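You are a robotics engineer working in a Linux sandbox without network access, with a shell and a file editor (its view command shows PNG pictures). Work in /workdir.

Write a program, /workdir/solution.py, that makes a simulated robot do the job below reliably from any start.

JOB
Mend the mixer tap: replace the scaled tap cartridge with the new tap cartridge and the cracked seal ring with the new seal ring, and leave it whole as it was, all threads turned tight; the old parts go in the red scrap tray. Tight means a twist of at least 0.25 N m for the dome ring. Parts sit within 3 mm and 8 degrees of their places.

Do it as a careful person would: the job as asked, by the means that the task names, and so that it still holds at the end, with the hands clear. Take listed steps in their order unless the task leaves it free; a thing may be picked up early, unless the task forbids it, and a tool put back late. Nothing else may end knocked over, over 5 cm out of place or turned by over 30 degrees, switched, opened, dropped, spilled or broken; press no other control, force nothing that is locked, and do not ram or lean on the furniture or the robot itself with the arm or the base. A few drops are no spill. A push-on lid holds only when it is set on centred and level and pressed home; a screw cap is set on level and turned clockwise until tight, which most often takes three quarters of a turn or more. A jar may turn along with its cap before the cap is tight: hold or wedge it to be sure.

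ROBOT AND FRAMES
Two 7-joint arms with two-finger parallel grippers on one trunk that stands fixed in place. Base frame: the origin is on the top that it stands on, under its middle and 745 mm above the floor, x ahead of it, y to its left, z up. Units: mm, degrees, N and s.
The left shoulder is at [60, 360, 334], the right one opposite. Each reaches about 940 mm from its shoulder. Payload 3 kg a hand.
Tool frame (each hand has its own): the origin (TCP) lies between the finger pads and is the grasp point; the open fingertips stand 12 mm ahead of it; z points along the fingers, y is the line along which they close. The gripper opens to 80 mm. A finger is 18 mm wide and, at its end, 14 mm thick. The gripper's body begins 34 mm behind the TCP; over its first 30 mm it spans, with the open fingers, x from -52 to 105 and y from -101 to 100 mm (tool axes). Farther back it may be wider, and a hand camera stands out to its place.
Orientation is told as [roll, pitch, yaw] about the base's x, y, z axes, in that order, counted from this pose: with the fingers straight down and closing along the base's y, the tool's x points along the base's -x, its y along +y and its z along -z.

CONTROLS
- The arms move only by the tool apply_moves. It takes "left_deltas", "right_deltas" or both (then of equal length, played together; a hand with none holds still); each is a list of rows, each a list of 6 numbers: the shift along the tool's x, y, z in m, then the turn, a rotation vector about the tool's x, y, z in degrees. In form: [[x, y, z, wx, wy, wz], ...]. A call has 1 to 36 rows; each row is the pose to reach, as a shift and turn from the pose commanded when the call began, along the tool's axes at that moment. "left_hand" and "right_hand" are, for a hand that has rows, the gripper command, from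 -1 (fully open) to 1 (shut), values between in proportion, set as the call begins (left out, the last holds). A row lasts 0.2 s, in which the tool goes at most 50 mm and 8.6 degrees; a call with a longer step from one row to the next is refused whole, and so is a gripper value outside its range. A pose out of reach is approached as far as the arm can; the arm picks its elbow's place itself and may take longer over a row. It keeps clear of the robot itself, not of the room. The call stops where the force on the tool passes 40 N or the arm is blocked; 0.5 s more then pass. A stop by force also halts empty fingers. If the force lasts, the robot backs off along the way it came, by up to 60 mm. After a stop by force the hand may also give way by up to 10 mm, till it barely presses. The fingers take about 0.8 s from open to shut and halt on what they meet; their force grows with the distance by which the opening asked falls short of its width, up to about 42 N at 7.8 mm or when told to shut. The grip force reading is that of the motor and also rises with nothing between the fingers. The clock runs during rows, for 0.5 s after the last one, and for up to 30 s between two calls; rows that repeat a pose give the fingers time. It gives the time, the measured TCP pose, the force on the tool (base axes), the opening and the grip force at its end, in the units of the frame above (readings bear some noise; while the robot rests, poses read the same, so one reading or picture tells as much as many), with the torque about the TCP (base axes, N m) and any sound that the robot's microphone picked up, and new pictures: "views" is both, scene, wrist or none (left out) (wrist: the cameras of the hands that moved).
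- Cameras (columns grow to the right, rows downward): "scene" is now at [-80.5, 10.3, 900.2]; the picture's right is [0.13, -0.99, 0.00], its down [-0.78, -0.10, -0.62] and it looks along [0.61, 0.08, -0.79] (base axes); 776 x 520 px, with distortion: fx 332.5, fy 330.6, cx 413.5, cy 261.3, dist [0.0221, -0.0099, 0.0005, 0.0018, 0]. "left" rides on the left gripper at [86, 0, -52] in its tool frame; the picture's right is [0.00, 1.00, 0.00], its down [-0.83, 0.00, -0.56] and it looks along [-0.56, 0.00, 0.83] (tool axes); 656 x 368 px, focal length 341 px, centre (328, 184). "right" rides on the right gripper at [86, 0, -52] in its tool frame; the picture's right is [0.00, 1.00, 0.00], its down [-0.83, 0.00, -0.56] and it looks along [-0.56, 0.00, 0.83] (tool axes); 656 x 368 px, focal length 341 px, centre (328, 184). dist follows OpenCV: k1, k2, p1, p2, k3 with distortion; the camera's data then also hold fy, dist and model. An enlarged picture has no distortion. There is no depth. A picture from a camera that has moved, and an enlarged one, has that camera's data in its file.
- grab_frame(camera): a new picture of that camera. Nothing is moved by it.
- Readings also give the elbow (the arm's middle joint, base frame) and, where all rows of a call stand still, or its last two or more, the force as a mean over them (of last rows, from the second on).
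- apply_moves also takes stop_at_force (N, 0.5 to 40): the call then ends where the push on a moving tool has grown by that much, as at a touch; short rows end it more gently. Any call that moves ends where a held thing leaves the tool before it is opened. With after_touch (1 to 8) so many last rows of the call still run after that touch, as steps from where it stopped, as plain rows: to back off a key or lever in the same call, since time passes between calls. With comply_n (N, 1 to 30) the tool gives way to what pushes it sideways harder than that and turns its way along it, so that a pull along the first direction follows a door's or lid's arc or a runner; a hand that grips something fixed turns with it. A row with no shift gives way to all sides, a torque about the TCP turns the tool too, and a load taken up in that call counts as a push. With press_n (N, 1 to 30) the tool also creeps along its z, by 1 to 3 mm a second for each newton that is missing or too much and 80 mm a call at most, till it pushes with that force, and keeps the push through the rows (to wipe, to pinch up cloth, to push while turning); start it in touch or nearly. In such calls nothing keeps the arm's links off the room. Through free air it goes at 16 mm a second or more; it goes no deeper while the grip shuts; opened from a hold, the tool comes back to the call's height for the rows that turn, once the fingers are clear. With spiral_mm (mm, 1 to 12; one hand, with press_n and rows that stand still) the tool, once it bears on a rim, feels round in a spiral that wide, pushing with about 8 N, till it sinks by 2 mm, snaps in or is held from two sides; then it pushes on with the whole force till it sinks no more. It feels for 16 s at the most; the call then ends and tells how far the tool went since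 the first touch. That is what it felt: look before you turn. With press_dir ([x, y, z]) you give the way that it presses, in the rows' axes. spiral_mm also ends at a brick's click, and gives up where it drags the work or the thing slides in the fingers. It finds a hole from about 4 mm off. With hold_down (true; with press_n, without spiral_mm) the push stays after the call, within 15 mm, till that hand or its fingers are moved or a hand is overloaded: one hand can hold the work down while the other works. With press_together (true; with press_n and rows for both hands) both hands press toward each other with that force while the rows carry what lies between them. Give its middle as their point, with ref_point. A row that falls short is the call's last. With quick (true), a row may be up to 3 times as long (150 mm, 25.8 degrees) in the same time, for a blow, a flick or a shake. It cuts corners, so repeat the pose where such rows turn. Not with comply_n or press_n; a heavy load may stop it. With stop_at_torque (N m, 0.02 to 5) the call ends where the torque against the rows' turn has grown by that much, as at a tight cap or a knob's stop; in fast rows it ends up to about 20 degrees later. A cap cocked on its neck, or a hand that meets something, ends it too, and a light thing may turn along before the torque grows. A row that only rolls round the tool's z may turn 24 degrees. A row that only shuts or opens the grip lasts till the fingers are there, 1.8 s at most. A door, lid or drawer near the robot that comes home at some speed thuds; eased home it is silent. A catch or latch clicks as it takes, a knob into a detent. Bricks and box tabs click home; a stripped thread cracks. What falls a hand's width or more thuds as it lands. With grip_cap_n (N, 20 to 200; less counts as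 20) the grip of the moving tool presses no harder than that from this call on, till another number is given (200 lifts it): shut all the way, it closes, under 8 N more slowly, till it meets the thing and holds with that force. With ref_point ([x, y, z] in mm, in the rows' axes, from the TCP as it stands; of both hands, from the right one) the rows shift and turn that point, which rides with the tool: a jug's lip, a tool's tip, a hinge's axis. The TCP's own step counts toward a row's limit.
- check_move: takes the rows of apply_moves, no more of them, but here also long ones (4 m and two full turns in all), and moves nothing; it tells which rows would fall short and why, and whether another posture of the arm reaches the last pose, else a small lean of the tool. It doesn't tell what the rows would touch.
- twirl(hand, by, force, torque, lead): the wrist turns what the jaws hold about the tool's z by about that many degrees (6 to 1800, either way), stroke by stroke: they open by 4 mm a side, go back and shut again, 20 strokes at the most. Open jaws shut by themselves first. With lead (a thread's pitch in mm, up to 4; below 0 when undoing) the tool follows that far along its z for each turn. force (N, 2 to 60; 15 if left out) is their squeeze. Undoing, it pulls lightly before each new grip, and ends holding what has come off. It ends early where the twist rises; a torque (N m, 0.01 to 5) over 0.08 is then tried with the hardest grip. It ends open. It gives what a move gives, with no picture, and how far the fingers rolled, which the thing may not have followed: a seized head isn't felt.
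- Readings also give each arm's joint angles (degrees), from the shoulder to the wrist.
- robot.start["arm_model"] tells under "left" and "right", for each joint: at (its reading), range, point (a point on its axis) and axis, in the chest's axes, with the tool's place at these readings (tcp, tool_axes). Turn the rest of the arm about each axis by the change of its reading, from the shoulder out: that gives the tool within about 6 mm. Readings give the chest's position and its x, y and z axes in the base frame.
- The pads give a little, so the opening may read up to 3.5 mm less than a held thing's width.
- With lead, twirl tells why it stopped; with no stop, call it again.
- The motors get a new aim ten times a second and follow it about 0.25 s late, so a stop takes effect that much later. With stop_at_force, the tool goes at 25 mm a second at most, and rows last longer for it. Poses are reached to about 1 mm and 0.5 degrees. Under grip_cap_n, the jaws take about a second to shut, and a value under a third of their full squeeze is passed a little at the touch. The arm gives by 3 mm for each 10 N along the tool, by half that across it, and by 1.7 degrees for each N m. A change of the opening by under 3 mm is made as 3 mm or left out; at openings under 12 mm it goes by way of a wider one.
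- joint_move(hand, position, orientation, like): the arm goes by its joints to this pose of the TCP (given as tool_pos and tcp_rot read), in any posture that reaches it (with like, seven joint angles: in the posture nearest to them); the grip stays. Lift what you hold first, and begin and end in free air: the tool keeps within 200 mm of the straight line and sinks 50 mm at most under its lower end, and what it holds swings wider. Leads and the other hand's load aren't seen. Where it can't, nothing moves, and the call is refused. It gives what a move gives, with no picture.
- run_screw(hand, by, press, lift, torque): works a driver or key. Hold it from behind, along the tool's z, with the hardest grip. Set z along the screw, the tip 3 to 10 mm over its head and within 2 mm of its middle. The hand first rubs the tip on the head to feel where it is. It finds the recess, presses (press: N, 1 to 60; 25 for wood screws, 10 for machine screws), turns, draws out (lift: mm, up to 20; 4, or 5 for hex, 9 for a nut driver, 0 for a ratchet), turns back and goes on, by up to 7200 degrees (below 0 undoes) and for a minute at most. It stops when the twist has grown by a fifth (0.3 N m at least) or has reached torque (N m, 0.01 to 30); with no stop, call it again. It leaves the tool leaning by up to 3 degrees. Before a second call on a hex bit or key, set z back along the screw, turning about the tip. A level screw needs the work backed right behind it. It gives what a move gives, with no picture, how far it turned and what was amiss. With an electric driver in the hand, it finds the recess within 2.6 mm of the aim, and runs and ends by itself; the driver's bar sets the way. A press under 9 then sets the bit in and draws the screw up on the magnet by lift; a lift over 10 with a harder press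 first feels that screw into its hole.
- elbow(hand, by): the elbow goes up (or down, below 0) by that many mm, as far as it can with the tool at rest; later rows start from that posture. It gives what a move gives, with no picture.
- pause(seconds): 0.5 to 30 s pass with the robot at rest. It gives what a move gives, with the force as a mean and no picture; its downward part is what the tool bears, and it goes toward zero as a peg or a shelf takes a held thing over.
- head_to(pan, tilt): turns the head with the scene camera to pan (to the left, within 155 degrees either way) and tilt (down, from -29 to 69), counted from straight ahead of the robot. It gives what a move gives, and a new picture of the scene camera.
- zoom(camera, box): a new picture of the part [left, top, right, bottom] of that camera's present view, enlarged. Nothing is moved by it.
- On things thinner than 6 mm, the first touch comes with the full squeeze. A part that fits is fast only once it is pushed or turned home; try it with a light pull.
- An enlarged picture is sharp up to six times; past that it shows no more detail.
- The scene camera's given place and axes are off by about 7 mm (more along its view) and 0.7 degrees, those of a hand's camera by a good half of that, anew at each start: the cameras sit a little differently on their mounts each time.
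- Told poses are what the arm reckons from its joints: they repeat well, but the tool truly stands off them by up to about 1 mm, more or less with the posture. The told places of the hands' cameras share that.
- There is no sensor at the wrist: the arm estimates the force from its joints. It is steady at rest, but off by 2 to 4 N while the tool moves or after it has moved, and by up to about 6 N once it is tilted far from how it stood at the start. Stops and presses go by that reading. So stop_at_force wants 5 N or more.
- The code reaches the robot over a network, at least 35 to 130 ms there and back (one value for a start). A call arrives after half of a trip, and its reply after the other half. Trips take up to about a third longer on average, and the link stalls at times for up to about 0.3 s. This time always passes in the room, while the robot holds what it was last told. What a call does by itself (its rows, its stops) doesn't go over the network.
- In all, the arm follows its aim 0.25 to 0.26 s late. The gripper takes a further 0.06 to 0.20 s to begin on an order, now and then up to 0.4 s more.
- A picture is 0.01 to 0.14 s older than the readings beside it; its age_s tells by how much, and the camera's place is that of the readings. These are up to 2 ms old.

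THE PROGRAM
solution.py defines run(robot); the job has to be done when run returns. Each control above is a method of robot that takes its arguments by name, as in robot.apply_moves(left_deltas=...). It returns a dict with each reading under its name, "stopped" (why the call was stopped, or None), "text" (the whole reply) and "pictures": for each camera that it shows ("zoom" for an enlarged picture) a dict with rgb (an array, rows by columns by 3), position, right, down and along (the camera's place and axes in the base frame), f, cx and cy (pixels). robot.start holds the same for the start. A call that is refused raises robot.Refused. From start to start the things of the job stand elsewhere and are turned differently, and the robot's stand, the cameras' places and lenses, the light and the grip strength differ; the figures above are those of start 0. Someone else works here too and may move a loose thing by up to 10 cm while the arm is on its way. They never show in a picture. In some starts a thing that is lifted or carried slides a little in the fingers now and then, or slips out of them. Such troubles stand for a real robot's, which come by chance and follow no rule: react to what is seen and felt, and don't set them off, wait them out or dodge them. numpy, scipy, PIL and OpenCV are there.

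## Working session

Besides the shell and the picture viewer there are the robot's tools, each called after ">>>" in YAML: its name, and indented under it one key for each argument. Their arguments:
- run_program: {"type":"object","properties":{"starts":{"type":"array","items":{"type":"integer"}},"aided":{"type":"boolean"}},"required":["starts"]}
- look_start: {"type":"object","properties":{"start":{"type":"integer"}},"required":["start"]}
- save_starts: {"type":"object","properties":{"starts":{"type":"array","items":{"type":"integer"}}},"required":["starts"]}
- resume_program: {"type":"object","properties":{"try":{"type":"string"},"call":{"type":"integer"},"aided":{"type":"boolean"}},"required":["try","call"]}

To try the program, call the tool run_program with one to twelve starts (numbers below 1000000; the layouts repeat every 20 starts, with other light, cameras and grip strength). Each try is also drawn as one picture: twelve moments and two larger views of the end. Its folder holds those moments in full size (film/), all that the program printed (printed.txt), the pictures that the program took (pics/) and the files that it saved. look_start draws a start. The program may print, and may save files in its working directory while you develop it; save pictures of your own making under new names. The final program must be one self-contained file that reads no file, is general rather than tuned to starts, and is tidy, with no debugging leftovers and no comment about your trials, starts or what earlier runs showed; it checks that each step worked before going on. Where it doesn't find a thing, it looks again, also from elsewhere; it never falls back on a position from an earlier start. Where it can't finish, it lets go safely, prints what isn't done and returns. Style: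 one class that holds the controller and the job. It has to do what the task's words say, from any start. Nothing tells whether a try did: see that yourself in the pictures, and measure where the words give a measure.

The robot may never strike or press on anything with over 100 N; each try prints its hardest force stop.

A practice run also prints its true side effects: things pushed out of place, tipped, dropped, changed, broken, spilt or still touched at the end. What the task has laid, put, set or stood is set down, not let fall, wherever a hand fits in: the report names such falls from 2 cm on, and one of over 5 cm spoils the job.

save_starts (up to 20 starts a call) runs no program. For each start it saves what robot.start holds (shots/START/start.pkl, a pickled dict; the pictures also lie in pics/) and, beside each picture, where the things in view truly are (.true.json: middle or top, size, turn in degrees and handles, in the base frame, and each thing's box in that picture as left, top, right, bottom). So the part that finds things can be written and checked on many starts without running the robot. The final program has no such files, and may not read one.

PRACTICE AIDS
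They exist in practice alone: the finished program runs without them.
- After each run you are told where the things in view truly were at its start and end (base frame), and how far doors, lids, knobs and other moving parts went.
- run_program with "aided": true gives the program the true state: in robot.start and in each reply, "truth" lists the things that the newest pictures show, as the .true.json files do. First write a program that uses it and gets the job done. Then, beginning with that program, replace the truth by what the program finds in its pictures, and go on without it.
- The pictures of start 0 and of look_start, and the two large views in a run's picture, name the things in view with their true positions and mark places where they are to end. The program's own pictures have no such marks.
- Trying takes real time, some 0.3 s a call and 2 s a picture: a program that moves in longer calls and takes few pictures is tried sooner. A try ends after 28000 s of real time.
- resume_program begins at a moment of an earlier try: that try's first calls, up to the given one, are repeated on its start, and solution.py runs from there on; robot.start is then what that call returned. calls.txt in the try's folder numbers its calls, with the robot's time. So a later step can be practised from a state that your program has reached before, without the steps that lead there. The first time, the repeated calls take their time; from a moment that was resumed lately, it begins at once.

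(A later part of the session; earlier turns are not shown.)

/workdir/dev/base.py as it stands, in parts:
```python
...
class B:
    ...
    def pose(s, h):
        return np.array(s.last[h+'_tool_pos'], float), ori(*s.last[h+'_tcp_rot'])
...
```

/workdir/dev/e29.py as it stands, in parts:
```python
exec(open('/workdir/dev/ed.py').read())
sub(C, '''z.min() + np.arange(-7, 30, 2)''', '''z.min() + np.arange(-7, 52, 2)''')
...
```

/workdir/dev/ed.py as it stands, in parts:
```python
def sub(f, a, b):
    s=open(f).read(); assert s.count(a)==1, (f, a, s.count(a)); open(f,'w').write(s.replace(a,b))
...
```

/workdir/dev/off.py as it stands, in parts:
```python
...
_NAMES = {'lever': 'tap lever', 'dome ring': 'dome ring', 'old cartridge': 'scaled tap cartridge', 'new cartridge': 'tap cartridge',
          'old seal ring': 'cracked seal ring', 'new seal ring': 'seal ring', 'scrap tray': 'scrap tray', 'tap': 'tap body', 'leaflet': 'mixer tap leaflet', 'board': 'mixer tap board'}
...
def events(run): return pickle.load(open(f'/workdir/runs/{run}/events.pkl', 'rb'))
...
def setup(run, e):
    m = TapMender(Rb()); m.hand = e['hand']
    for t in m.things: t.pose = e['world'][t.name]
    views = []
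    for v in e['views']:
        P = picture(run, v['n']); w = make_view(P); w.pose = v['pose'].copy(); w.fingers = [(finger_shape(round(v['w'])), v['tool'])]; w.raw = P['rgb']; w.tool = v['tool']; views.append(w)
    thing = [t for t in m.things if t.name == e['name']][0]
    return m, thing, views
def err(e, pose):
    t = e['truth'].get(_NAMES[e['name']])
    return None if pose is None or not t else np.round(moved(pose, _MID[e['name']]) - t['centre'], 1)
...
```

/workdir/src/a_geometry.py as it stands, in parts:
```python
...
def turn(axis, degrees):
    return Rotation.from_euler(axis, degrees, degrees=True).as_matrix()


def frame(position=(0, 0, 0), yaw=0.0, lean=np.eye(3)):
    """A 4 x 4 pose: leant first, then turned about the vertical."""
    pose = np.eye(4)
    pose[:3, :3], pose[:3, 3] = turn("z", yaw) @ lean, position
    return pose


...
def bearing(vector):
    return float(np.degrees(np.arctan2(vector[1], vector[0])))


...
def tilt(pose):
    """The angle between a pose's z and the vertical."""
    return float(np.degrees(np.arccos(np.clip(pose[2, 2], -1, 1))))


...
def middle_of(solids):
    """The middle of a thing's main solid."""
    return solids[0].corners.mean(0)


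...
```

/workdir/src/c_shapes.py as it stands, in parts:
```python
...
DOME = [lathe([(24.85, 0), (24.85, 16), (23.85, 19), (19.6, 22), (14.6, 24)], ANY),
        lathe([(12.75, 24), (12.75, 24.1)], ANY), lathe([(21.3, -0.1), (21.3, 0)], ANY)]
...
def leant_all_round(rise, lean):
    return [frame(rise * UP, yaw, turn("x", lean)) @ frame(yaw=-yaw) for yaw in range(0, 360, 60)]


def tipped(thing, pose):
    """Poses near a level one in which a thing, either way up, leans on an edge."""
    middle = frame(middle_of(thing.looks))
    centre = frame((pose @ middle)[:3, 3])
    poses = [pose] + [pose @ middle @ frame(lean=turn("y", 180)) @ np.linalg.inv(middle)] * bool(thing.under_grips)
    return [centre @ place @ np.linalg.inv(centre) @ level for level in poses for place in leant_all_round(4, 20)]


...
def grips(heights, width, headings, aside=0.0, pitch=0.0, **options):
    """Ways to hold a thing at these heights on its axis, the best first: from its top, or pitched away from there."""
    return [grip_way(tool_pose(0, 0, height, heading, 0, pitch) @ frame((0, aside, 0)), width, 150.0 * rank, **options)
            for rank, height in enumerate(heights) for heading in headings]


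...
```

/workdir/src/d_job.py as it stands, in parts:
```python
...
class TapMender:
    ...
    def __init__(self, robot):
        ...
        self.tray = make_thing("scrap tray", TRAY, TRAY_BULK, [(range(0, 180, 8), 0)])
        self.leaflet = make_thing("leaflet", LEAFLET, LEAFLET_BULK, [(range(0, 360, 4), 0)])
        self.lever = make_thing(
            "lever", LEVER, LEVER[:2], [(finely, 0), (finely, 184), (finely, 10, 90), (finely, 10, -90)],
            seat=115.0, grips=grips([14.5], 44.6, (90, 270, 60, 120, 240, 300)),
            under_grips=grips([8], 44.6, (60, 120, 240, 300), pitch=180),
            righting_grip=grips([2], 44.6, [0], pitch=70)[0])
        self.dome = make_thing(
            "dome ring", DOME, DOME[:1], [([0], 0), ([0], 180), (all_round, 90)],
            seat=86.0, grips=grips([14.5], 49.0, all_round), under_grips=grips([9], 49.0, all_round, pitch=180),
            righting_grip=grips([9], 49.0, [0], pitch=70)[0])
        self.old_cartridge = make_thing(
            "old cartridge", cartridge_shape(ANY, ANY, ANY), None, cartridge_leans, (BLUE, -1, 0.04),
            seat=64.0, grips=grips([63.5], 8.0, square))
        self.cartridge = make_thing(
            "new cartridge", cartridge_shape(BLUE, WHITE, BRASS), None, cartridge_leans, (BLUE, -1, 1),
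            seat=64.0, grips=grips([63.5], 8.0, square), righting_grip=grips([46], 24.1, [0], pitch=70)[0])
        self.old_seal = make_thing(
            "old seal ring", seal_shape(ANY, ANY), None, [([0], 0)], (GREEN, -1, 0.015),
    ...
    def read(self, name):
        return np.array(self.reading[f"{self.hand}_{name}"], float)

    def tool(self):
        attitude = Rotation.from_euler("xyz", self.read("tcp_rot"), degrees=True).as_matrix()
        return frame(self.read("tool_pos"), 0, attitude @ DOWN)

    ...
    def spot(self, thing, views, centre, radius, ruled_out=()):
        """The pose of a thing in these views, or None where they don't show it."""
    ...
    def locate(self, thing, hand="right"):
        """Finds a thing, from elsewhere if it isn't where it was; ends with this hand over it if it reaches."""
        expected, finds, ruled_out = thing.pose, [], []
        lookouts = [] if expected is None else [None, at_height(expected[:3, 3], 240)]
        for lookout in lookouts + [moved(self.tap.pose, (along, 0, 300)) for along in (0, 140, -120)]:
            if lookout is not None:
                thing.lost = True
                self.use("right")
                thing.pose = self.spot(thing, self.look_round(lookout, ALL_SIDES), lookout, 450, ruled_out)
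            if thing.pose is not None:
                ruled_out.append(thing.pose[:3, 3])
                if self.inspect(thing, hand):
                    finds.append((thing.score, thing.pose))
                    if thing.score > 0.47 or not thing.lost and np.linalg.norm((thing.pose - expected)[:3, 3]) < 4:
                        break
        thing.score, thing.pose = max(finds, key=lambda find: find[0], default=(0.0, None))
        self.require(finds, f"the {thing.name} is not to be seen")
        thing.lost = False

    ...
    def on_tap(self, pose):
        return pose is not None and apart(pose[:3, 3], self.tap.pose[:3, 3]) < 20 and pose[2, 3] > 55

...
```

```bash
cd /workdir; ls dev; cat dev/wrap.py; cat dev/t19.py; cat dev/t15.py; cat dev/off.py; cat dev/h3.py; cat dev/drop2.py; cat dev/sh.sh
```

```text
base.py
cal.pkl
d1.py
d2.py
d3.py
d4.py
d5.py
d6.py
d7.py
d8.py
d9.py
data.py
drop.py
drop2.py
e1.py
e10.py
e11.py
e12.py
e13.py
e14.py
e15.py
e16.py
e17.py
e18.py
e19.py
e2.py
e20.py
e21.py
e22.py
e23.py
e24.py
e25.py
e26.py
e27.py
e28.py
e29.py
e3.py
e4.py
e5.py
e6.py
e7.py
e8.py
e9.py
ed.py
fate.py
g1.py
g2.py
g3.py
g4.py
g5.py
g6.py
g7.py
geo.py
h1.py
h2.py
h3.py
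lay.py
lib.py
mc.py
mont.py
o1
o2
off.py
opt.py
sh.sh
src_bak1
src_bak2
src_bak3
src_bak4
src_v1
t1.py
t10.py
t11.py
t12.py
t13.py
t14.py
t15.py
t16.py
t17.py
t18.py
t19.py
t2.py
t20.py
t3.py
t4.py
t5.py
t6.py
t7.py
t8.py
t9.py
v1.py
v2.py
v3.py
wrap.py


# ================================================================ DEV LOGGING (never part of the final program)
import pickle, time, traceback, sys
_LOG = open('dev.txt', 'w'); _EV = []; _T = {}; _PIC = [0]
_NAMES = {'lever': 'tap lever', 'dome ring': 'dome ring', 'old cartridge': 'scaled tap cartridge', 'new cartridge': 'tap cartridge',
          'old seal ring': 'cracked seal ring', 'new seal ring': 'seal ring', 'scrap tray': 'scrap tray', 'tap': 'tap body', 'leaflet': 'mixer tap leaflet', 'board': 'mixer tap board'}
_MID = {'lever': (0, -32.6, 16), 'dome ring': (0, 0, 12), 'old cartridge': (0, -1.5, 34), 'new cartridge': (0, -1.5, 34), 'old seal ring': (0, 0, 3), 'new seal ring': (0, 0, 3),
        'scrap tray': (0, 0, 12.5), 'tap': (0, -26.7, 54), 'leaflet': (0, 0, 133), 'board': (0, -15, 11)}
def _log(*a): print(*a, file=_LOG, flush=True)
def _r(x, n=1): return np.round(np.asarray(x, float), n).tolist()
def _cmp(thing, pose):
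    if pose is None: return 'None'
    t = _T.get(_NAMES.get(thing.name)); s = f"p {_r(pose[:3, 3])} yaw {bearing(pose[:3, 0]):.1f} tilt {tilt(pose):.1f}"
    if t and 'centre' in t: s += f" | err {_r(moved(pose, _MID[thing.name]) - t['centre'])} true yaw {t['yaw']} tilt {t['tilt']}"
    return s
class _Spy:
    def __init__(s, robot): s._r = robot; s.start = robot.start if 'scene' in robot.start.get('pictures', {}) else {**robot.start, 'pictures': {'scene': {'rgb': np.zeros((520, 776, 3))}}}; s.Refused = robot.Refused; s.n = 0; s._note(robot.start)
    def _note(s, o):
        for t in o.get('truth') or []: _T[t['name']] = t
    def __getattr__(s, name):
        def f(**k):
            o = getattr(s._r, name)(**k); s.n += 1; s._note(o)
            if name == 'apply_moves':
                h = 'left' if 'left_deltas' in k else 'right'; rows = k[h + '_deltas']
                _log(f"    {s.n} t{o['clock']} {h[0]} n{len(rows)} d{_r(np.array(rows[-1]) * [1000, 1000, 1000, 1, 1, 1])}", {a: b for a, b in k.items() if 'deltas' not in a} or '',
                     '->', o[h + '_tool_pos'], o[h + '_tcp_rot'], 'F', o[h + '_wrist_force'], 'T', o[h + '_ft_torque'][2], 'w', o[h + '_grip_width'], 'g', o[h + '_grip_force'], 'J', [round(x) for x in o[h + '_joint angles']], 'E', round(o[h + '_elbow'][2]),
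                     'HEARD ' + str(o['heard']) if o.get('heard') else '', 'STOP ' + o['stopped'][:110] if o['stopped'] else '', 'SHORT' if 'out of reach' in o['text'] else '')
            elif name in ('grab_frame', 'zoom'): _PIC[0] = s.n; _log(f"    {s.n} picture")
            elif name in ('elbow', 'joint_move'): _log(f"    {s.n} {name}", k, '->', o[k['hand'] + '_tool_pos'], 'J', [round(x) for x in o[k['hand'] + '_joint angles']], 'E', round(o[k['hand'] + '_elbow'][2]))
            elif name == 'check_move': _log(f"    {s.n} check", o['text'][:100])
            return o
        return f
def _wrap(name, after=None):
    inner = getattr(TapMender, name)
    def f(self, *a, **k):
        t0 = time.process_time()
        if after is None: _log(f"# {name}", *[x.name for x in a if hasattr(x, 'name')], f"(call {self.robot.n} t{self.reading['clock']})")
        try: out = inner(self, *a, **k)
        except RuntimeError as e: _log(f"  !! {name}: {e}"); raise
        except Exception: _log(traceback.format_exc()[-900:]); raise
        if after: _log(f"  {name} [{time.process_time() - t0:.1f}s]", after(self, out, *a))
        return out
    setattr(TapMender, name, f)
def _keep(self, kind, thing, views, pose):
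    _EV.append(dict(kind=kind, name=thing.name, pose=pose, views=[dict(n=v.n, pose=v.pose.copy(), tool=v.tool, w=v.w) for v in views if hasattr(v, 'n')],
                    world={t.name: t.pose for t in self.things}, truth=dict(_T), hand=self.hand))
_look = TapMender.look
def _l(self):
    v = _look(self); v.n = _PIC[0]; v.tool = self.tool(); v.w = float(self.read('grip_width')); self._view = v; return v
TapMender.look = _l
def _spot(self, pose, thing, views, *a):
    _keep(self, 'spot', thing, views, pose)
    return f"{thing.name}: {_cmp(thing, pose)} like {[round(float(likeness(thing.looks, pose, [v])), 2) for v in views] if pose is not None else ''}" + (f' tint {tint(thing.looks, pose, views, thing.hue[0]):.2f}' if pose is not None and any(thing.hue[0]) else '')
_cg = TapMender.check_grip
def _cg2(self):
    self._old = self.in_hand; return _cg(self)
TapMender.check_grip = _cg2
def _grip(self, ok):
    p, o = self.in_hand, self._old; _keep(self, 'grip', self.held, [self._view], o)
    return f"{self.held.name}: {ok} diff {_r(p[:3, 3] - o[:3, 3])} rot {_r(Rotation.from_matrix(p[:3, :3] @ o[:3, :3].T).as_rotvec(degrees=True))} like {likeness(self.held.looks, p, [self._view]):.2f} {_cmp(self.held, self.tool() @ p)}"
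_wrap('spot', _spot); _wrap('check_grip', _grip)
_wrap('refit_tap', lambda s, o, v: f"{_cmp(s.tap, s.tap.pose)} like {likeness(TAP, s.tap.pose, v):.2f}")
_wrap('calibrate', lambda s, o: f"{_cmp(s.tap, s.tap.pose)} like {likeness(s.board.looks, s.tap.pose, o):.2f} mount {_r(s.mounts[s.hand][:3, 3])}")
_wrap('choose', lambda s, o, *a: o and (_r(posture(s.hand, o[0])), o[1] and (round(o[1].cost), round(o[1].opening))))
_wrap('confirm', lambda s, o, t: (_keep(s, 'confirm', t, [s._view], t.pose), f"{t.name} {_cmp(t, t.pose)} like {likeness(t.looks, t.pose, [s._view]):.2f}")[1])
for _n in ('survey', 'take_off', 'scrap', 'fit_cartridge', 'fit_seal', 'fit_dome', 'fit_lever', 'free_hand', 'put_down', 'pick_up', 'tighten', 'insert', 'refit', 'recover', 'make_room', 'turn_over', 'take_over', 'strip'): _wrap(_n)
def run(robot):
    try: TapMender(_Spy(robot)).run()
    except Exception: _log(traceback.format_exc()); print(traceback.format_exc()[-600:])
    pickle.dump(_EV, open('events.pkl', 'wb'))
exec(open('/workdir/dev/off.py').read())
import sys
run, name, n = sys.argv[1], sys.argv[2], eval(sys.argv[3])
ev=[e for e in events(run) if e['kind']=='spot' and e['name']==name]
print(len(ev), [(e['views'][0]['n'], len(e['views'])) for e in ev if e['views']])
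for k in n:
    e=ev[k]; m,th,vs=setup(run,e); th.lost=True; t0=time.time()
    centre = th.pose[:3,3] if th.pose is not None else vs[0].tool[:3,3]
    if len(vs)<4 and th.pose is None: centre=vs[0].tool[:3,3]
    p=m.spot(th,vs,centre,160 if len(vs)<4 else 450)
    t=e['truth'].get(_NAMES[name])
    print(k,len(vs),'score %.2f'%th.score,'err',err(e,p),None if p is None else (round(tilt(p),1), round(bearing(p[:3,0]))),'true',t['centre'],t['tilt'],t['yaw'],'%.1fs'%(time.time()-t0))
exec(open('/workdir/dev/off.py').read())
import sys
run,name,k=sys.argv[1],sys.argv[2],int(sys.argv[3])
e=[e for e in events(run) if e['kind']=='spot' and e['name']==name and e['pose'] is not None][k]
m,th,vs=setup(run,e); th.pose=e['pose']; m.aim=vs[-1].tool; m.reaches=lambda t: True
t0=time.time(); ways=list(pinches(th.bulk,th.pose)); print(len(ways),'pinches',round(time.time()-t0,1),'s')
for hand in ('right','left'):
    m.hand=hand; t0=time.time()
    best=m.choose([(w.cost,th.pose@w.pose,w.opening,w) for w in ways],th,moved(th.pose,corners_of(th.looks))[:,2].min(),15)
    print(hand,round(time.time()-t0,1),'s',best and (np.round(posture(hand,best[0])),round(best[1].cost),round(best[1].opening),'in thing',np.round(best[1].pose[:3,3])))
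    if best:
        tool,way=best
        print({t.name:round(float(min(gap(p,s) for r in (0,25,60) for p in m.arm_parts(raised(tool,r),way.opening) for s in placed(t.bulk,t.pose))),1) for t in m.things if t.pose is not None})
"""offline replay of logged looks"""
import pickle, json, time
exec(open("/workdir/dev/lib.py").read())
exec(src('abcd'))
_NAMES = {'lever': 'tap lever', 'dome ring': 'dome ring', 'old cartridge': 'scaled tap cartridge', 'new cartridge': 'tap cartridge',
          'old seal ring': 'cracked seal ring', 'new seal ring': 'seal ring', 'scrap tray': 'scrap tray', 'tap': 'tap body', 'leaflet': 'mixer tap leaflet', 'board': 'mixer tap board'}
_MID = {'lever': (0, -32.6, 16), 'dome ring': (0, 0, 12), 'old cartridge': (0, -1.5, 34), 'new cartridge': (0, -1.5, 34), 'old seal ring': (0, 0, 3), 'new seal ring': (0, 0, 3),
        'scrap tray': (0, 0, 12.5), 'tap': (0, -26.7, 54), 'leaflet': (0, 0, 133), 'board': (0, -15, 11)}
class Rb:
    start = {}; Refused = KeyError
    def check_move(s, **k): return {'text': 'ok'}
def events(run): return pickle.load(open(f'/workdir/runs/{run}/events.pkl', 'rb'))
def picture(run, n):
    calls = [int(l.split()[0]) for l in open(f'/workdir/runs/{run}/dev.txt') if l.endswith(' picture\n')]
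    files = sorted((f for f in glob.glob(f'/workdir/runs/{run}/pics/*.png') if '/000_' not in f), key=lambda f: int(f.split('/')[-1].split('_')[0]))
    f = files[calls.index(n) + len(files) - len(calls)]
    P = json.load(open(f[:-4] + '.json')); P = {k: np.array(v) if isinstance(v, list) else v for k, v in P.items()}
    P['rgb'] = cv2.imread(f)[..., ::-1].copy(); return P
def setup(run, e):
    m = TapMender(Rb()); m.hand = e['hand']
    for t in m.things: t.pose = e['world'][t.name]
    views = []
    for v in e['views']:
        P = picture(run, v['n']); w = make_view(P); w.pose = v['pose'].copy(); w.fingers = [(finger_shape(round(v['w'])), v['tool'])]; w.raw = P['rgb']; w.tool = v['tool']; views.append(w)
    thing = [t for t in m.things if t.name == e['name']][0]
    return m, thing, views
def err(e, pose):
    t = e['truth'].get(_NAMES[e['name']])
    return None if pose is None or not t else np.round(moved(pose, _MID[e['name']]) - t['centre'], 1)
RUNS = lambda n: sorted((r.split('/')[-1] for r in glob.glob(f'/workdir/runs/{n}_start*')), key=lambda r: int(r.split('start')[1]))

def _survey(self):
    self.aim = self.tool(); self.use("right")
    run, call, lost, done = _RESUME
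    ev = [e for e in pickle.load(open(f'/workdir/runs/{run}/events.pkl', 'rb')) if e['views'] and e['views'][0]['n'] <= call]
    for t in self.things: t.pose = ev[-1]['world'][t.name]
    self.move([raised(self.aim, max(0, 250 - self.aim[2, 3]))], 10)
    if self.elbow_swing() > 70: self.park()
    self.calibrate()
    for n in lost: getattr(self, n).lost = True
    self.done = [getattr(self, n) for n in done]
    self.surveyed = True
TapMender.survey = _survey

# ---- DEV: lets go of the load early in a carry, near where it was picked up or is to go
import random
_DROPS = {}
_play = TapMender.play
def _p(self, rows, **options):
    t = self.held
    key = t and (t.name, len(self.done))
    if t and not options and len(rows) > 5 and np.hypot(*rows[-1][:2]) > 0.02 and _DROPS.get(key, 0) < 1 and random.random() < _P.get(t.name, _P['*']):
        _DROPS[key] = _DROPS.get(key, 0) + 1
        aim = self.aim
        near = [k for k in range(1, len(rows) - 2) if apart(after_row(aim, rows[k])[:3, 3], self.tap.pose[:3, 3]) < 75] or list(range(1, len(rows) - 2))
        k = random.choice(near)
        _play(self, rows[:k])
        rest = [row_to(self.aim, after_row(aim, r)) for r in rows[k:k + 3]]
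        _log(f"# DROP {t.name} at {_r(t.pose[:3, 3])}")
        self.held = None
        _play(self, rest, **{f"{self.hand}_hand": float(np.clip(1 - (self.way.widths[1] + 8) / 40, -1, 1))})
        t.pose = self.tool() @ self.in_hand
        self.lose(t)
    return _play(self, rows, **options)
TapMender.play = _p
_P = {'*': 0.4}
#!/bin/bash
# compact view of a dev log: sh.sh RUN FROMCALL TOCALL
awk -v a=$2 -v b=$3 '{ if ($1 ~ /^[0-9]+$/) n=$1+0; if (n>=a && n<=b) print }' /workdir/runs/$1/dev.txt | grep -v 'picture\|refit_tap' | sed -E "s/ +([0-9]+) t[0-9.]+ (. n[0-9]+) d\[[^]]*\].*-> (\[[^]]*\]) (\[[^]]*\]) F (\[[^]]*\]) (T [-0-9.]+) (w [0-9.]+) g [-0-9.]+ (J \[[^]]*\]) E [0-9]+/\1 \2 \3 \4 F\5 \7 \8/" | cut -c1-${4:-175}
```

```bash
cd /workdir; cp -r src dev/src_bak5; cat > dev/_e.py <<'EOF'
exec(open('/workdir/dev/ed.py').read())
sub(D, '''            "dome ring", DOME, DOME[:1], [([0], 0), ([0], 180), (all_round, 90)],
            seat=86.0, grips=grips([14.5], 49.0, all_round), under_grips=grips([9], 49.0, all_round, pitch=180),
            righting_grip=grips([9], 49.0, [0], pitch=70)[0])''',
'''            "dome ring", DOME, DOME[:1], [([0], 0), ([0], 180)],
            seat=86.0, grips=grips([14.5], 49.0, all_round), under_grips=grips([9], 49.0, all_round, pitch=180))''')
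EOF
python3 dev/_e.py; cat dev/ed.py; grep -v '^    ' runs/070_start13/dev.txt | grep -n -A14 'DROP dome' | cut -c1-220 | tail -30; cd dev; python3 t19.py 070_start13 'dome ring' "[]"
```

```text
def sub(f, a, b):
    s=open(f).read(); assert s.count(a)==1, (f, a, s.count(a)); open(f,'w').write(s.replace(a,b))
A='/workdir/src/a_geometry.py'; B='/workdir/src/b_vision.py'; C='/workdir/src/c_shapes.py'; D='/workdir/src/d_job.py'; W='/workdir/dev/wrap.py'
129:# DROP dome ring at [332.6, -27.9, 144.8]
130-  !! fit_dome: the dome ring slipped out of the fingers
131-  !! refit: the dome ring slipped out of the fingers
132-# free_hand (call 302 t485.6)
133-# recover dome ring (call 306 t494.0)
134-  refit_tap [0.1s] p [395.2, -15.1, 0.0] yaw 45.3 tilt 0.0 | err [0.1, -0.9, -0.0] true yaw 45.0 tilt 0 like 0.52
135-  spot [5.0s] dome ring: p [394.6, -14.4, 91.1] yaw 45.4 tilt 0.0 | err [221.6, 52.6, 83.1] true yaw 152.0 tilt 148 like [0.42, 0.36]
136-  refit_tap [0.1s] p [394.9, -15.1, 0.0] yaw 45.6 tilt 0.0 | err [0.0, -0.8, -0.0] true yaw 45.0 tilt 0 like 0.49
137-  spot [5.7s] dome ring: p [531.7, 17.6, 43.2] yaw 25.4 tilt 87.4 | err [364.0, 73.8, 23.7] true yaw 152.0 tilt 148 like [0.0, 0.54]
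138-  spot [5.8s] dome ring: p [526.8, 145.4, 52.5] yaw -65.2 tilt 100.9 | err [343.4, 206.9, 30.2] true yaw 152.0 tilt 148 like [0.36, 0.46]
139-  spot [14.7s] dome ring: p [763.6, 74.5, 29.8] yaw -0.2 tilt 87.2 | err [590.8, 129.5, 10.4] true yaw 152.0 tilt 148 like [0.0, 0.0, 0.0, 0.54]
140-  calibrate [1.4s] p [394.9, -15.1, 0.0] yaw 45.6 tilt 0.0 | err [0.0, -0.8, -0.0] true yaw 45.0 tilt 0 like 0.50 mount [1.2, 0.9, -3.4]
141-  spot [3.0s] dome ring: p [605.5, -6.8, 25.8] yaw 45.5 tilt 96.5 | err [441.0, 51.9, 4.4] true yaw 152.0 tilt 148 like [0.0, 0.67]
142-  spot [6.2s] dome ring: p [604.3, -6.3, 33.9] yaw 43.8 tilt 96.1 | err [439.8, 52.3, 12.7] true yaw 152.0 tilt 148 like [0.65, 0.2]
143-  spot [14.0s] dome ring: p [395.2, -14.3, 91.0] yaw 46.6 tilt 0.0 | err [222.2, 52.7, 83.0] true yaw 152.0 tilt 148 like [0.38, 0.34, 0.32, 0.42]
52 [(41, 2), (88, 2), (291, 2), (309, 2), (313, 2), (317, 2), (321, 4), (347, 2), (352, 2), (356, 4), (364, 2), (368, 2), (372, 2), (376, 4), (384, 2), (388, 4), (396, 2), (400, 2), (406, 2), (415, 2), (429, 2), (433, 2), (437, 2), (441, 4), (449, 2), (453, 4), (461, 2), (465, 2), (469, 2), (473, 4), (481, 2), (485, 4), (493, 2), (497, 2), (501, 2), (518, 2), (522, 4), (530, 2), (534, 2), (538, 2), (542, 4), (550, 2), (554, 2), (558, 2), (562, 4), (570, 2), (574, 4), (582, 2), (586, 2), (590, 2), (603, 2), (616, 2)]
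```

```bash
cd /workdir/dev; python3 t19.py 070_start13 'dome ring' "[3,4,6,9,13,15,23,25]" 2>&1 | tail -9; grep -v '^    ' ../runs/070_start13/dev.txt | sed -n '144,215p' | cut -c1-180 | grep -v refit_tap | head -50
```

```text
52 [(41, 2), (88, 2), (291, 2), (309, 2), (313, 2), (317, 2), (321, 4), (347, 2), (352, 2), (356, 4), (364, 2), (368, 2), (372, 2), (376, 4), (384, 2), (388, 4), (396, 2), (400, 2), (406, 2), (415, 2), (429, 2), (433, 2), (437, 2), (441, 4), (449, 2), (453, 4), (461, 2), (465, 2), (469, 2), (473, 4), (481, 2), (485, 4), (493, 2), (497, 2), (501, 2), (518, 2), (522, 4), (530, 2), (534, 2), (538, 2), (542, 4), (550, 2), (554, 2), (558, 2), (562, 4), (570, 2), (574, 4), (582, 2), (586, 2), (590, 2), (603, 2), (616, 2)]
3 2 score 0.41 err [221.6  52.6  83.1] (0.0, 45) true [173.0, -67.0, 20.0] 148 152.0 4.7s
4 2 score 0.32 err None None true [173.0, -67.0, 20.0] 148 152.0 4.7s
6 4 score 0.46 err [221.9  51.4  82.6] (0.0, 45) true [173.0, -67.0, 20.0] 148 152.0 14.2s
9 4 score 0.38 err [222.2  52.7  83. ] (0.0, 47) true [173.0, -67.0, 20.0] 148 152.0 16.7s
13 4 score 0.49 err [222.3  50.5  81.6] (0.0, 45) true [173.0, -67.0, 20.0] 148 152.0 12.7s
15 4 score 0.37 err [222.5  52.9  83.3] (0.0, 46) true [173.0, -67.0, 20.0] 148 152.0 12.9s
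23 4 score 0.50 err [222.2  50.9  92.7] (143.2, -142) true [173.0, -67.0, 20.0] 148 152.0 10.3s
25 4 score 0.47 err [222.3  51.1  83.2] (0.0, 45) true [173.0, -67.0, 20.0] 148 152.0 12.1s
  spot [6.4s] dome ring: p [532.2, 17.6, 42.5] yaw 25.1 tilt 87.6 | err [364.4, 73.8, 23.0] true yaw 152.0 tilt 148 like [0.54, 0.0]
  spot [6.7s] dome ring: p [505.8, 148.2, 50.8] yaw 104.2 tilt 83.4 | err [344.5, 217.7, 32.2] true yaw 152.0 tilt 148 like [0.52, 0.11]
  spot [7.0s] dome ring: p [355.7, 131.3, 25.9] yaw -14.2 tilt 74.8 | err [179.3, 187.2, 9.0] true yaw 152.0 tilt 148 like [0.0, 0.8]
  spot [13.7s] dome ring: p [179.1, -66.6, 27.0] yaw -95.8 tilt 95.7 | err [-5.8, 1.2, 5.8] true yaw 152.0 tilt 148 like [0.38, 0.37, 0.0, 0.0]
  spot [4.0s] dome ring: None like 
  spot [13.9s] dome ring: p [567.8, -18.7, 48.6] yaw -131.0 tilt 112.5 | err [386.9, 56.1, 24.0] true yaw 152.0 tilt 148 like [0.0, 0.0, 0.65, 0.14]
  spot [7.4s] dome ring: p [531.3, 144.5, 39.5] yaw 100.8 tilt 67.0 | err [369.2, 213.0, 24.2] true yaw 152.0 tilt 148 like [0.51, 0.46]
  spot [5.5s] dome ring: p [717.5, 200.0, 23.6] yaw -117.9 tilt 90.8 | err [533.9, 272.6, 3.5] true yaw 152.0 tilt 148 like [0.0, 0.55]
  spot [5.8s] dome ring: None like 
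# refit dome ring (call 408 t774.8)
# fit_dome (call 408 t774.8)
  spot [0.1s] new seal ring: p [394.7, -16.3, 95.9] yaw 105.9 tilt 0.0 | err [-0.3, -1.3, -0.1] true yaw 149.0 tilt 0 like [0.65, 0.55] tint 0.12
  spot [4.2s] dome ring: p [604.7, -6.3, 35.7] yaw 44.0 tilt 95.6 | err [440.3, 52.3, 14.5] true yaw 152.0 tilt 148 like [0.21, 0.56]
# pick_up dome ring (call 417 t795.9)
  choose [0.0s] ([611.1, -12.6, 34.8, 135.5, -0.0, -25.6], (0, 62))
  !! confirm: the dome ring has moved
  !! pick_up: the dome ring has moved
  !! fit_dome: the dome ring has moved
  !! refit: the dome ring has moved
# free_hand (call 421 t804.8)
# refit dome ring (call 422 t807.1)
# fit_dome (call 422 t807.1)
  spot [0.1s] new seal ring: p [394.7, -16.2, 95.8] yaw 105.9 tilt 0.0 | err [-0.3, -1.2, -0.2] true yaw 149.0 tilt 0 like [0.56, 0.65] tint 0.12
  spot [4.8s] dome ring: p [470.2, -66.8, 35.6] yaw 169.7 tilt 89.7 | err [299.4, 12.0, 15.7] true yaw 152.0 tilt 148 like [0.0, 0.49]
  spot [6.2s] dome ring: p [394.5, -13.4, 86.3] yaw 45.3 tilt 0.0 | err [221.5, 53.6, 78.3] true yaw 152.0 tilt 148 like [0.57, 0.28]
  spot [2.9s] dome ring: p [533.4, 16.8, 42.3] yaw 20.6 tilt 87.6 | err [364.6, 72.6, 22.8] true yaw 152.0 tilt 148 like [0.55, 0.0]
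  spot [13.5s] dome ring: p [386.4, -12.5, 121.2] yaw -141.7 tilt 143.4 | err [218.5, 49.5, 91.5] true yaw 152.0 tilt 148 like [0.12, 0.68, 0.0, 0.0]
  spot [7.0s] dome ring: None like 
  spot [15.5s] dome ring: p [395.3, -15.9, 91.2] yaw 45.2 tilt 0.0 | err [222.3, 51.1, 83.2] true yaw 152.0 tilt 148 like [0.48, 0.42, 0.42, 0.48]
  spot [6.9s] dome ring: p [531.8, 17.0, 42.7] yaw 24.8 tilt 86.8 | err [364.1, 73.2, 23.3] true yaw 152.0 tilt 148 like [0.59, 0.0]
  spot [7.5s] dome ring: p [520.0, 155.3, 48.3] yaw -61.8 tilt 88.8 | err [336.5, 216.6, 28.6] true yaw 152.0 tilt 148 like [0.63, 0.19]
  spot [3.0s] dome ring: p [677.6, 212.4, 24.2] yaw -116.0 tilt 91.1 | err [493.8, 284.6, 3.9] true yaw 152.0 tilt 148 like [0.67, 0.0]
  spot [14.4s] dome ring: p [181.1, -66.2, 27.0] yaw -86.9 tilt 94.9 | err [-3.8, 0.5, 6.0] true yaw 152.0 tilt 148 like [0.42, 0.38, 0.0, 0.0]
  spot [4.6s] dome ring: p [164.3, -66.1, 20.5] yaw -99.7 tilt 99.5 | err [-20.5, 2.2, -1.5] true yaw 152.0 tilt 148 like [0.2, 0.47]
  spot [14.4s] dome ring: p [404.7, -19.7, 95.0] yaw 44.6 tilt 24.0 | err [227.2, 49.2, 86.0] true yaw 152.0 tilt 148 like [0.43, 0.32, 0.42, 0.35]
  spot [6.8s] dome ring: p [535.1, -7.1, 51.0] yaw -153.2 tilt 92.5 | err [356.8, 70.6, 30.5] true yaw 152.0 tilt 148 like [0.55, 0.0]
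  spot [5.6s] dome ring: p [521.8, 162.7, 46.2] yaw -71.8 tilt 89.6 | err [337.4, 226.0, 26.3] true yaw 152.0 tilt 148 like [0.6, 0.3]
  spot [5.6s] dome ring: p [676.3, 223.3, 24.1] yaw -115.6 tilt 90.9 | err [492.5, 295.5, 4.0] true yaw 152.0 tilt 148 like [0.62, 0.0]
# pick_up dome ring (call 503 t1038.1)
  choose [0.0s] None
  choose [23.5s] ([156.0, -63.0, 28.5, 140.0, 12.0, -18.0], (419, 61))
  !! confirm: the dome ring has moved
  !! pick_up: the dome ring has moved
  !! fit_dome: the dome ring has moved
  !! refit: the dome ring has moved
# free_hand (call 510 t1073.7)
# refit dome ring (call 511 t1076.4)
# fit_dome (call 511 t1076.4)
  spot [0.1s] new seal ring: p [394.8, -16.3, 95.9] yaw 105.9 tilt 0.0 | err [-0.2, -1.3, -0.1] true yaw 149.0 tilt 0 like [0.56, 0.56] tint 0.12
  spot [2.6s] dome ring: None like 
```

```bash
cd /workdir/dev; cat > t21.py <<'EOF'
exec(open('/workdir/dev/off.py').read())
import sys
run, name, n, lean = sys.argv[1], sys.argv[2], eval(sys.argv[3]), eval(sys.argv[4])
def tipped(thing, pose):
    middle = frame(middle_of(thing.looks))
    centre = frame((pose @ middle)[:3, 3])
    poses = [pose] + [pose @ middle @ frame(lean=turn("y", 180)) @ np.linalg.inv(middle)] * bool(thing.under_grips)
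    return [centre @ place @ np.linalg.inv(centre) @ level for level in poses for r,l in lean for place in leant_all_round(r, l)]
ev=[e for e in events(run) if e['kind']=='spot' and e['name']==name]
for k in n:
    e=ev[k]; m,th,vs=setup(run,e); th.lost=True; t0=time.time()
    th.pose=None
    centre = vs[0].tool[:3,3]
    t=e['truth'].get(_NAMES[name])
    p=m.spot(th,vs,centre,160 if len(vs)<4 else 450, [m.tap.pose[:3,3]+[0,0,z] for z in (91,105,120)])
    print(k,len(vs),np.round(centre),'score %.2f'%th.score,'err',err(e,p),None if p is None else (round(tilt(p),1), round(bearing(p[:3,0]))),'true',t['centre'],t['tilt'],t['yaw'],'%.1fs'%(time.time()-t0))
EOF
python3 t21.py 070_start13 'dome ring' "[9,10,13,15,25,26,31,32,35]" "[(4,20)]" & python3 t21.py 070_start13 'dome ring' "[9,10,13,15,25,26,31,32,35]" "[(6,27)]" > /tmp/o2.txt; wait; echo; cat /tmp/o2.txt
```

```text
9 4 [415.   5. 300.] score 0.53 err [-2.3 -2.1 -1.2] (151.7, -162) true [173.0, -67.0, 20.0] 148 152.0 16.8s
10 2 [395. -15. 170.] score 0.09 err None None true [173.0, -67.0, 20.0] 148 152.0 8.5s
13 4 [493.  84. 300.] score 0.29 err None None true [173.0, -67.0, 20.0] 148 152.0 16.5s
15 4 [415.   6. 300.] score 0.57 err [-6.1 -2.9 -5.8] (151.9, 16) true [173.0, -67.0, 20.0] 148 152.0 17.0s
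25 4 [415.   6. 300.] score 0.58 err [-5.5 -2.7 -7.3] (150.7, 2) true [173.0, -67.0, 20.0] 148 152.0 23.2s
26 2 [395. -15. 170.] score 0.13 err None None true [173.0, -67.0, 20.0] 148 152.0 9.5s
31 4 [415.   6. 300.] score 0.50 err [-7.9 -2.1 -8.9] (153.5, 15) true [173.0, -67.0, 20.0] 148 152.0 21.1s
32 2 [395. -15. 178.] score 0.25 err None None true [173.0, -67.0, 20.0] 148 152.0 8.9s
35 2 [166.  -6. 200.] score 0.35 err None None true [173.0, -67.0, 20.0] 148 152.0 7.0s

9 4 [415.   5. 300.] score 0.56 err [-1.7 -2.2 -0.3] (149.2, -159) true [173.0, -67.0, 20.0] 148 152.0 14.2s
10 2 [395. -15. 170.] score 0.13 err None None true [173.0, -67.0, 20.0] 148 152.0 7.8s
13 4 [493.  84. 300.] score 0.24 err None None true [173.0, -67.0, 20.0] 148 152.0 18.4s
15 4 [415.   6. 300.] score 0.63 err [-5.5 -3.1 -5.2] (148.8, 20) true [173.0, -67.0, 20.0] 148 152.0 18.7s
25 4 [415.   6. 300.] score 0.59 err [-4.4 -2.8 -4.1] (148.7, 20) true [173.0, -67.0, 20.0] 148 152.0 23.0s
26 2 [395. -15. 170.] score 0.12 err None None true [173.0, -67.0, 20.0] 148 152.0 9.0s
31 4 [415.   6. 300.] score 0.61 err [-5.7 -2.8 -5.9] (149.5, 20) true [173.0, -67.0, 20.0] 148 152.0 18.7s
32 2 [395. -15. 178.] score 0.25 err None None true [173.0, -67.0, 20.0] 148 152.0 10.8s
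35 2 [166.  -6. 200.] score 0.31 err None None true [173.0, -67.0, 20.0] 148 152.0 6.1s
```

```bash
cd /workdir; cat > dev/_e.py <<'EOF'
exec(open('/workdir/dev/ed.py').read())
sub(C, "leant_all_round(4, 20)", "leant_all_round(5, 24)")
sub(D, '''                    if thing.score > 0.47 or not thing.lost and np.linalg.norm((thing.pose - expected)[:3, 3]) < 4:
                        break''', '''                    unmoved = not thing.lost and np.linalg.norm((thing.pose - expected)[:3, 3]) < 4
                    if unmoved or thing.score > (0.55 if thing.lost and self.on_tap(thing.pose) else 0.47):
                        break''')
EOF
python3 dev/_e.py; for s in 9 11 17; do grep -v '^    ' runs/070_start$s/dev.txt | grep -A14 'DROP new seal' | cut -c1-200 | grep -v refit_tap| head -24; echo; done; cat dev/mc.py
```

```text
# DROP new seal ring at [505.3, 235.8, 60.4]
  !! put_down: the new seal ring slipped out of the fingers
  !! fit_seal: the new seal ring slipped out of the fingers
  !! refit: the new seal ring slipped out of the fingers
# free_hand (call 224 t381.8)
# recover new seal ring (call 226 t384.7)
  spot [1.1s] new seal ring: p [502.3, 228.6, 21.1] yaw -7.4 tilt 24.8 | err [0.9, -1.6, 0.8] true yaw 47.0 tilt 25 like [0.74, 0.74] tint 0.11
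  spot [0.0s] new seal ring: p [502.2, 229.1, 20.2] yaw -9.1 tilt 25.0 | err [0.7, -1.1, -0.1] true yaw 47.0 tilt 25 like [0.72, 0.77] tint 0.12
# refit new seal ring (call 235 t395.9)
# fit_seal (call 235 t395.9)
  spot [0.1s] new cartridge: p [395.7, 56.1, 64.2] yaw 43.4 tilt 0.0 | err [-0.2, 0.0, 0.2] true yaw 44.0 tilt 0 like [0.74, 0.7] tint -0.02
  spot [0.0s] new seal ring: p [501.7, 229.4, 20.1] yaw -9.5 tilt 25.0 | err [0.2, -0.7, -0.2] true yaw 47.0 tilt 25 like [0.75, 0.8] tint 0.12
# pick_up new seal ring (call 243 t407.0)
  choose [0.1s] None

# DROP new seal ring at [529.7, 197.1, 84.5]
  !! put_down: the new seal ring slipped out of the fingers
  !! fit_seal: the new seal ring slipped out of the fingers
  !! refit: the new seal ring slipped out of the fingers
# free_hand (call 327 t566.8)
# recover new seal ring (call 329 t570.1)
  spot [1.4s] new seal ring: p [537.6, 193.7, 19.8] yaw -5.9 tilt 22.6 | err [0.3, -0.4, 0.6] true yaw 27.0 tilt 24 like [0.7, 0.77] tint 0.12
  spot [0.0s] new seal ring: p [537.9, 193.8, 19.8] yaw -8.1 tilt 23.0 | err [0.5, -0.3, 0.5] true yaw 27.0 tilt 24 like [0.74, 0.76] tint 0.12
# refit new seal ring (call 338 t582.0)
# fit_seal (call 338 t582.0)
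  spot [0.1s] new cartridge: p [432.0, 21.9, 63.6] yaw 45.5 tilt 0.0 | err [1.1, 0.8, -0.4] true yaw 46.0 tilt 0 like [0.7, 0.71] tint -0.03
  spot [0.0s] new seal ring: p [537.8, 194.2, 19.3] yaw -8.9 tilt 23.1 | err [0.3, 0.1, 0.0] true yaw 27.0 tilt 24 like [0.66, 0.77] tint 0.12
# pick_up new seal ring (call 346 t593.3)
  choose [0.1s] None

# DROP new seal ring at [478.3, 8.1, 145.4]
  !! put_down: the new seal ring slipped out of the fingers
  !! fit_seal: the new seal ring slipped out of the fingers
  !! refit: the new seal ring slipped out of the fingers
# free_hand (call 231 t379.5)
# recover new seal ring (call 233 t382.1)
  spot [1.0s] new seal ring: None like 
  spot [2.7s] new seal ring: p [479.8, 11.1, 29.4] yaw -2.0 tilt 16.8 | err [0.6, -0.5, 1.2] true yaw -104.0 tilt 180 like [0.39, 0.38, 0.38, 0.2] tint 0.10
  spot [1.1s] new seal ring: p [479.5, 10.5, 28.8] yaw -0.9 tilt 0.0 | err [-0.5, -1.5, 0.8] true yaw -104.0 tilt 180 like [0.77, 0.71] tint 0.10
# refit new seal ring (call 250 t411.6)
# fit_seal (call 250 t411.6)
  spot [0.1s] new cartridge: p [429.8, 21.0, 63.9] yaw 44.4 tilt 0.0 | err [-0.1, -0.1, -0.1] true yaw 44.0 tilt 0 like [0.72, 0.7] tint -0.03
  spot [0.1s] new seal ring: p [479.6, 10.9, 29.0] yaw -1.0 tilt 0.0 | err [-0.4, -1.1, 1.0] true yaw -104.0 tilt 180 like [0.75, 0.71] tint 0.09
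# pick_up new seal ring (call 258 t422.6)

exec(open('/workdir/dev/off.py').read())
import sys
rng=np.random.default_rng(int(sys.argv[1])); N=int(sys.argv[2])
runs=[r for n in ('055','056','060') for r in RUNS(n)]
def fast(m,th,ways):
    obs=m.obstacles(th); c=th.pose[:3,3]
    near=[s for s in obs if max((s.low-c).max(),(c-s.high).max())<150]
    tools=np.array([th.pose@w.pose for w in ways]); ops=np.array([w.opening for w in ways]); ok=np.ones(len(ways),bool)
    palm=corners_of(PALM)
    tips=np.array([(x,s*t,z) for x in(-10,10) for s in(-1,1) for t,z in((0.01,10),(15,10),(27,-10))])
    for s in near:
        idx=np.flatnonzero(ok)
        if not len(idx): break
        loc=np.concatenate([np.broadcast_to(palm,(len(idx),)+palm.shape),tips[None]+np.sign(tips[None,:,1:2])*ops[idx,None,None]/2*np.array([0,1,0])],1).astype(np.float32)
        P=np.einsum('nij,nkj->nki',tools[idx,:3,:3].astype(np.float32),loc)+tools[idx,None,:3,3].astype(np.float32)
        inside=np.ones(P.shape[:2],bool)
        for pl in s.planes: inside&=P@pl[:3].astype(np.float32)+pl[3]<1
        ok[idx[inside.any(1)]]=False
    return [w for w,o in zip(ways,ok) if o]
res={}
for n in range(N):
    run=runs[rng.integers(len(runs))]
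    ev=[e for e in events(run) if e['kind']=='spot' and e['world']['leaflet'] is not None and e['world']['new seal ring'] is not None and e['world']['scrap tray'] is not None]
    m=TapMender(Rb()); m.reaches=lambda t: True
    for t in m.things[:5]: t.pose=ev[0]['world'][t.name]
    name=(sys.argv[3:]*4 or ['lever','dome','cartridge','seal'])[n%4]; th=getattr(m,name)
    if name in('lever','dome'): m.old_cartridge.pose=m.seat(m.old_cartridge)
    zone=['gutter','tap'][(n//4)%2]
    for _ in range(3000):
        rest=th.rests[rng.integers(len(th.rests))]
        xy=(rng.uniform(-200,200),rng.uniform(70,190)) if zone=='gutter' else (rng.uniform(-100,100),rng.uniform(-110,80))
        p=moved(m.tap.pose,(*xy,0)); mid=moved(rest,middle_of(th.looks))
        pose=frame(at_height(p,m.ground(p)+0.3),rng.uniform(0,360))@frame(at_height(-mid,0))@rest
        if all(gap(a,b)>0 for a in placed(th.bulk,pose) for b in m.obstacles(th)): break
    th.pose=pose; lv=moved(pose,corners_of(th.looks))[:,2].min(); out='none'; m.aim=np.eye(4)
    ways=None
    for hand in('right','left'):
        m.hand=hand
        if m.choose(m.grip_options(th,None),th,lv,15): out='proper' if hand=='right' else 'left proper'; break
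        if ways is None: ways=fast(m,th,list(pinches(th.bulk,th.pose)))
        b=m.choose([(w.cost,th.pose@w.pose,w.opening,w) for w in ways],th,lv,15)
        if b:
            out='pinch' if hand=='right' else 'left pinch'
            print('  ',name,zone,'at',np.round((np.linalg.inv(m.tap.pose)@pose)[:3,3]),'tilt',round(tilt(pose)),'cost',round(b[1].cost),'in thing',np.round(b[1].pose[:3,3]),'lean',np.round(posture(hand,b[0])[4:]),'open',round(b[1].opening),flush=True); break
    res.setdefault((name,zone),[]).append(out)
    if out=='none':
        rel=np.linalg.inv(m.tap.pose)@pose; lf=np.linalg.inv(m.leaflet.pose)@pose
        print(run,name,np.round(rel[:3,3]),'yaw',round(bearing(rel[:3,0])),'axis',round(bearing(rel[:3,2])),'tilt',round(tilt(pose)),'from foot',round(-96-lf[1,3]),len(ways),flush=True)
for k,v in res.items(): print(k,{o:v.count(o) for o in set(v)})
```

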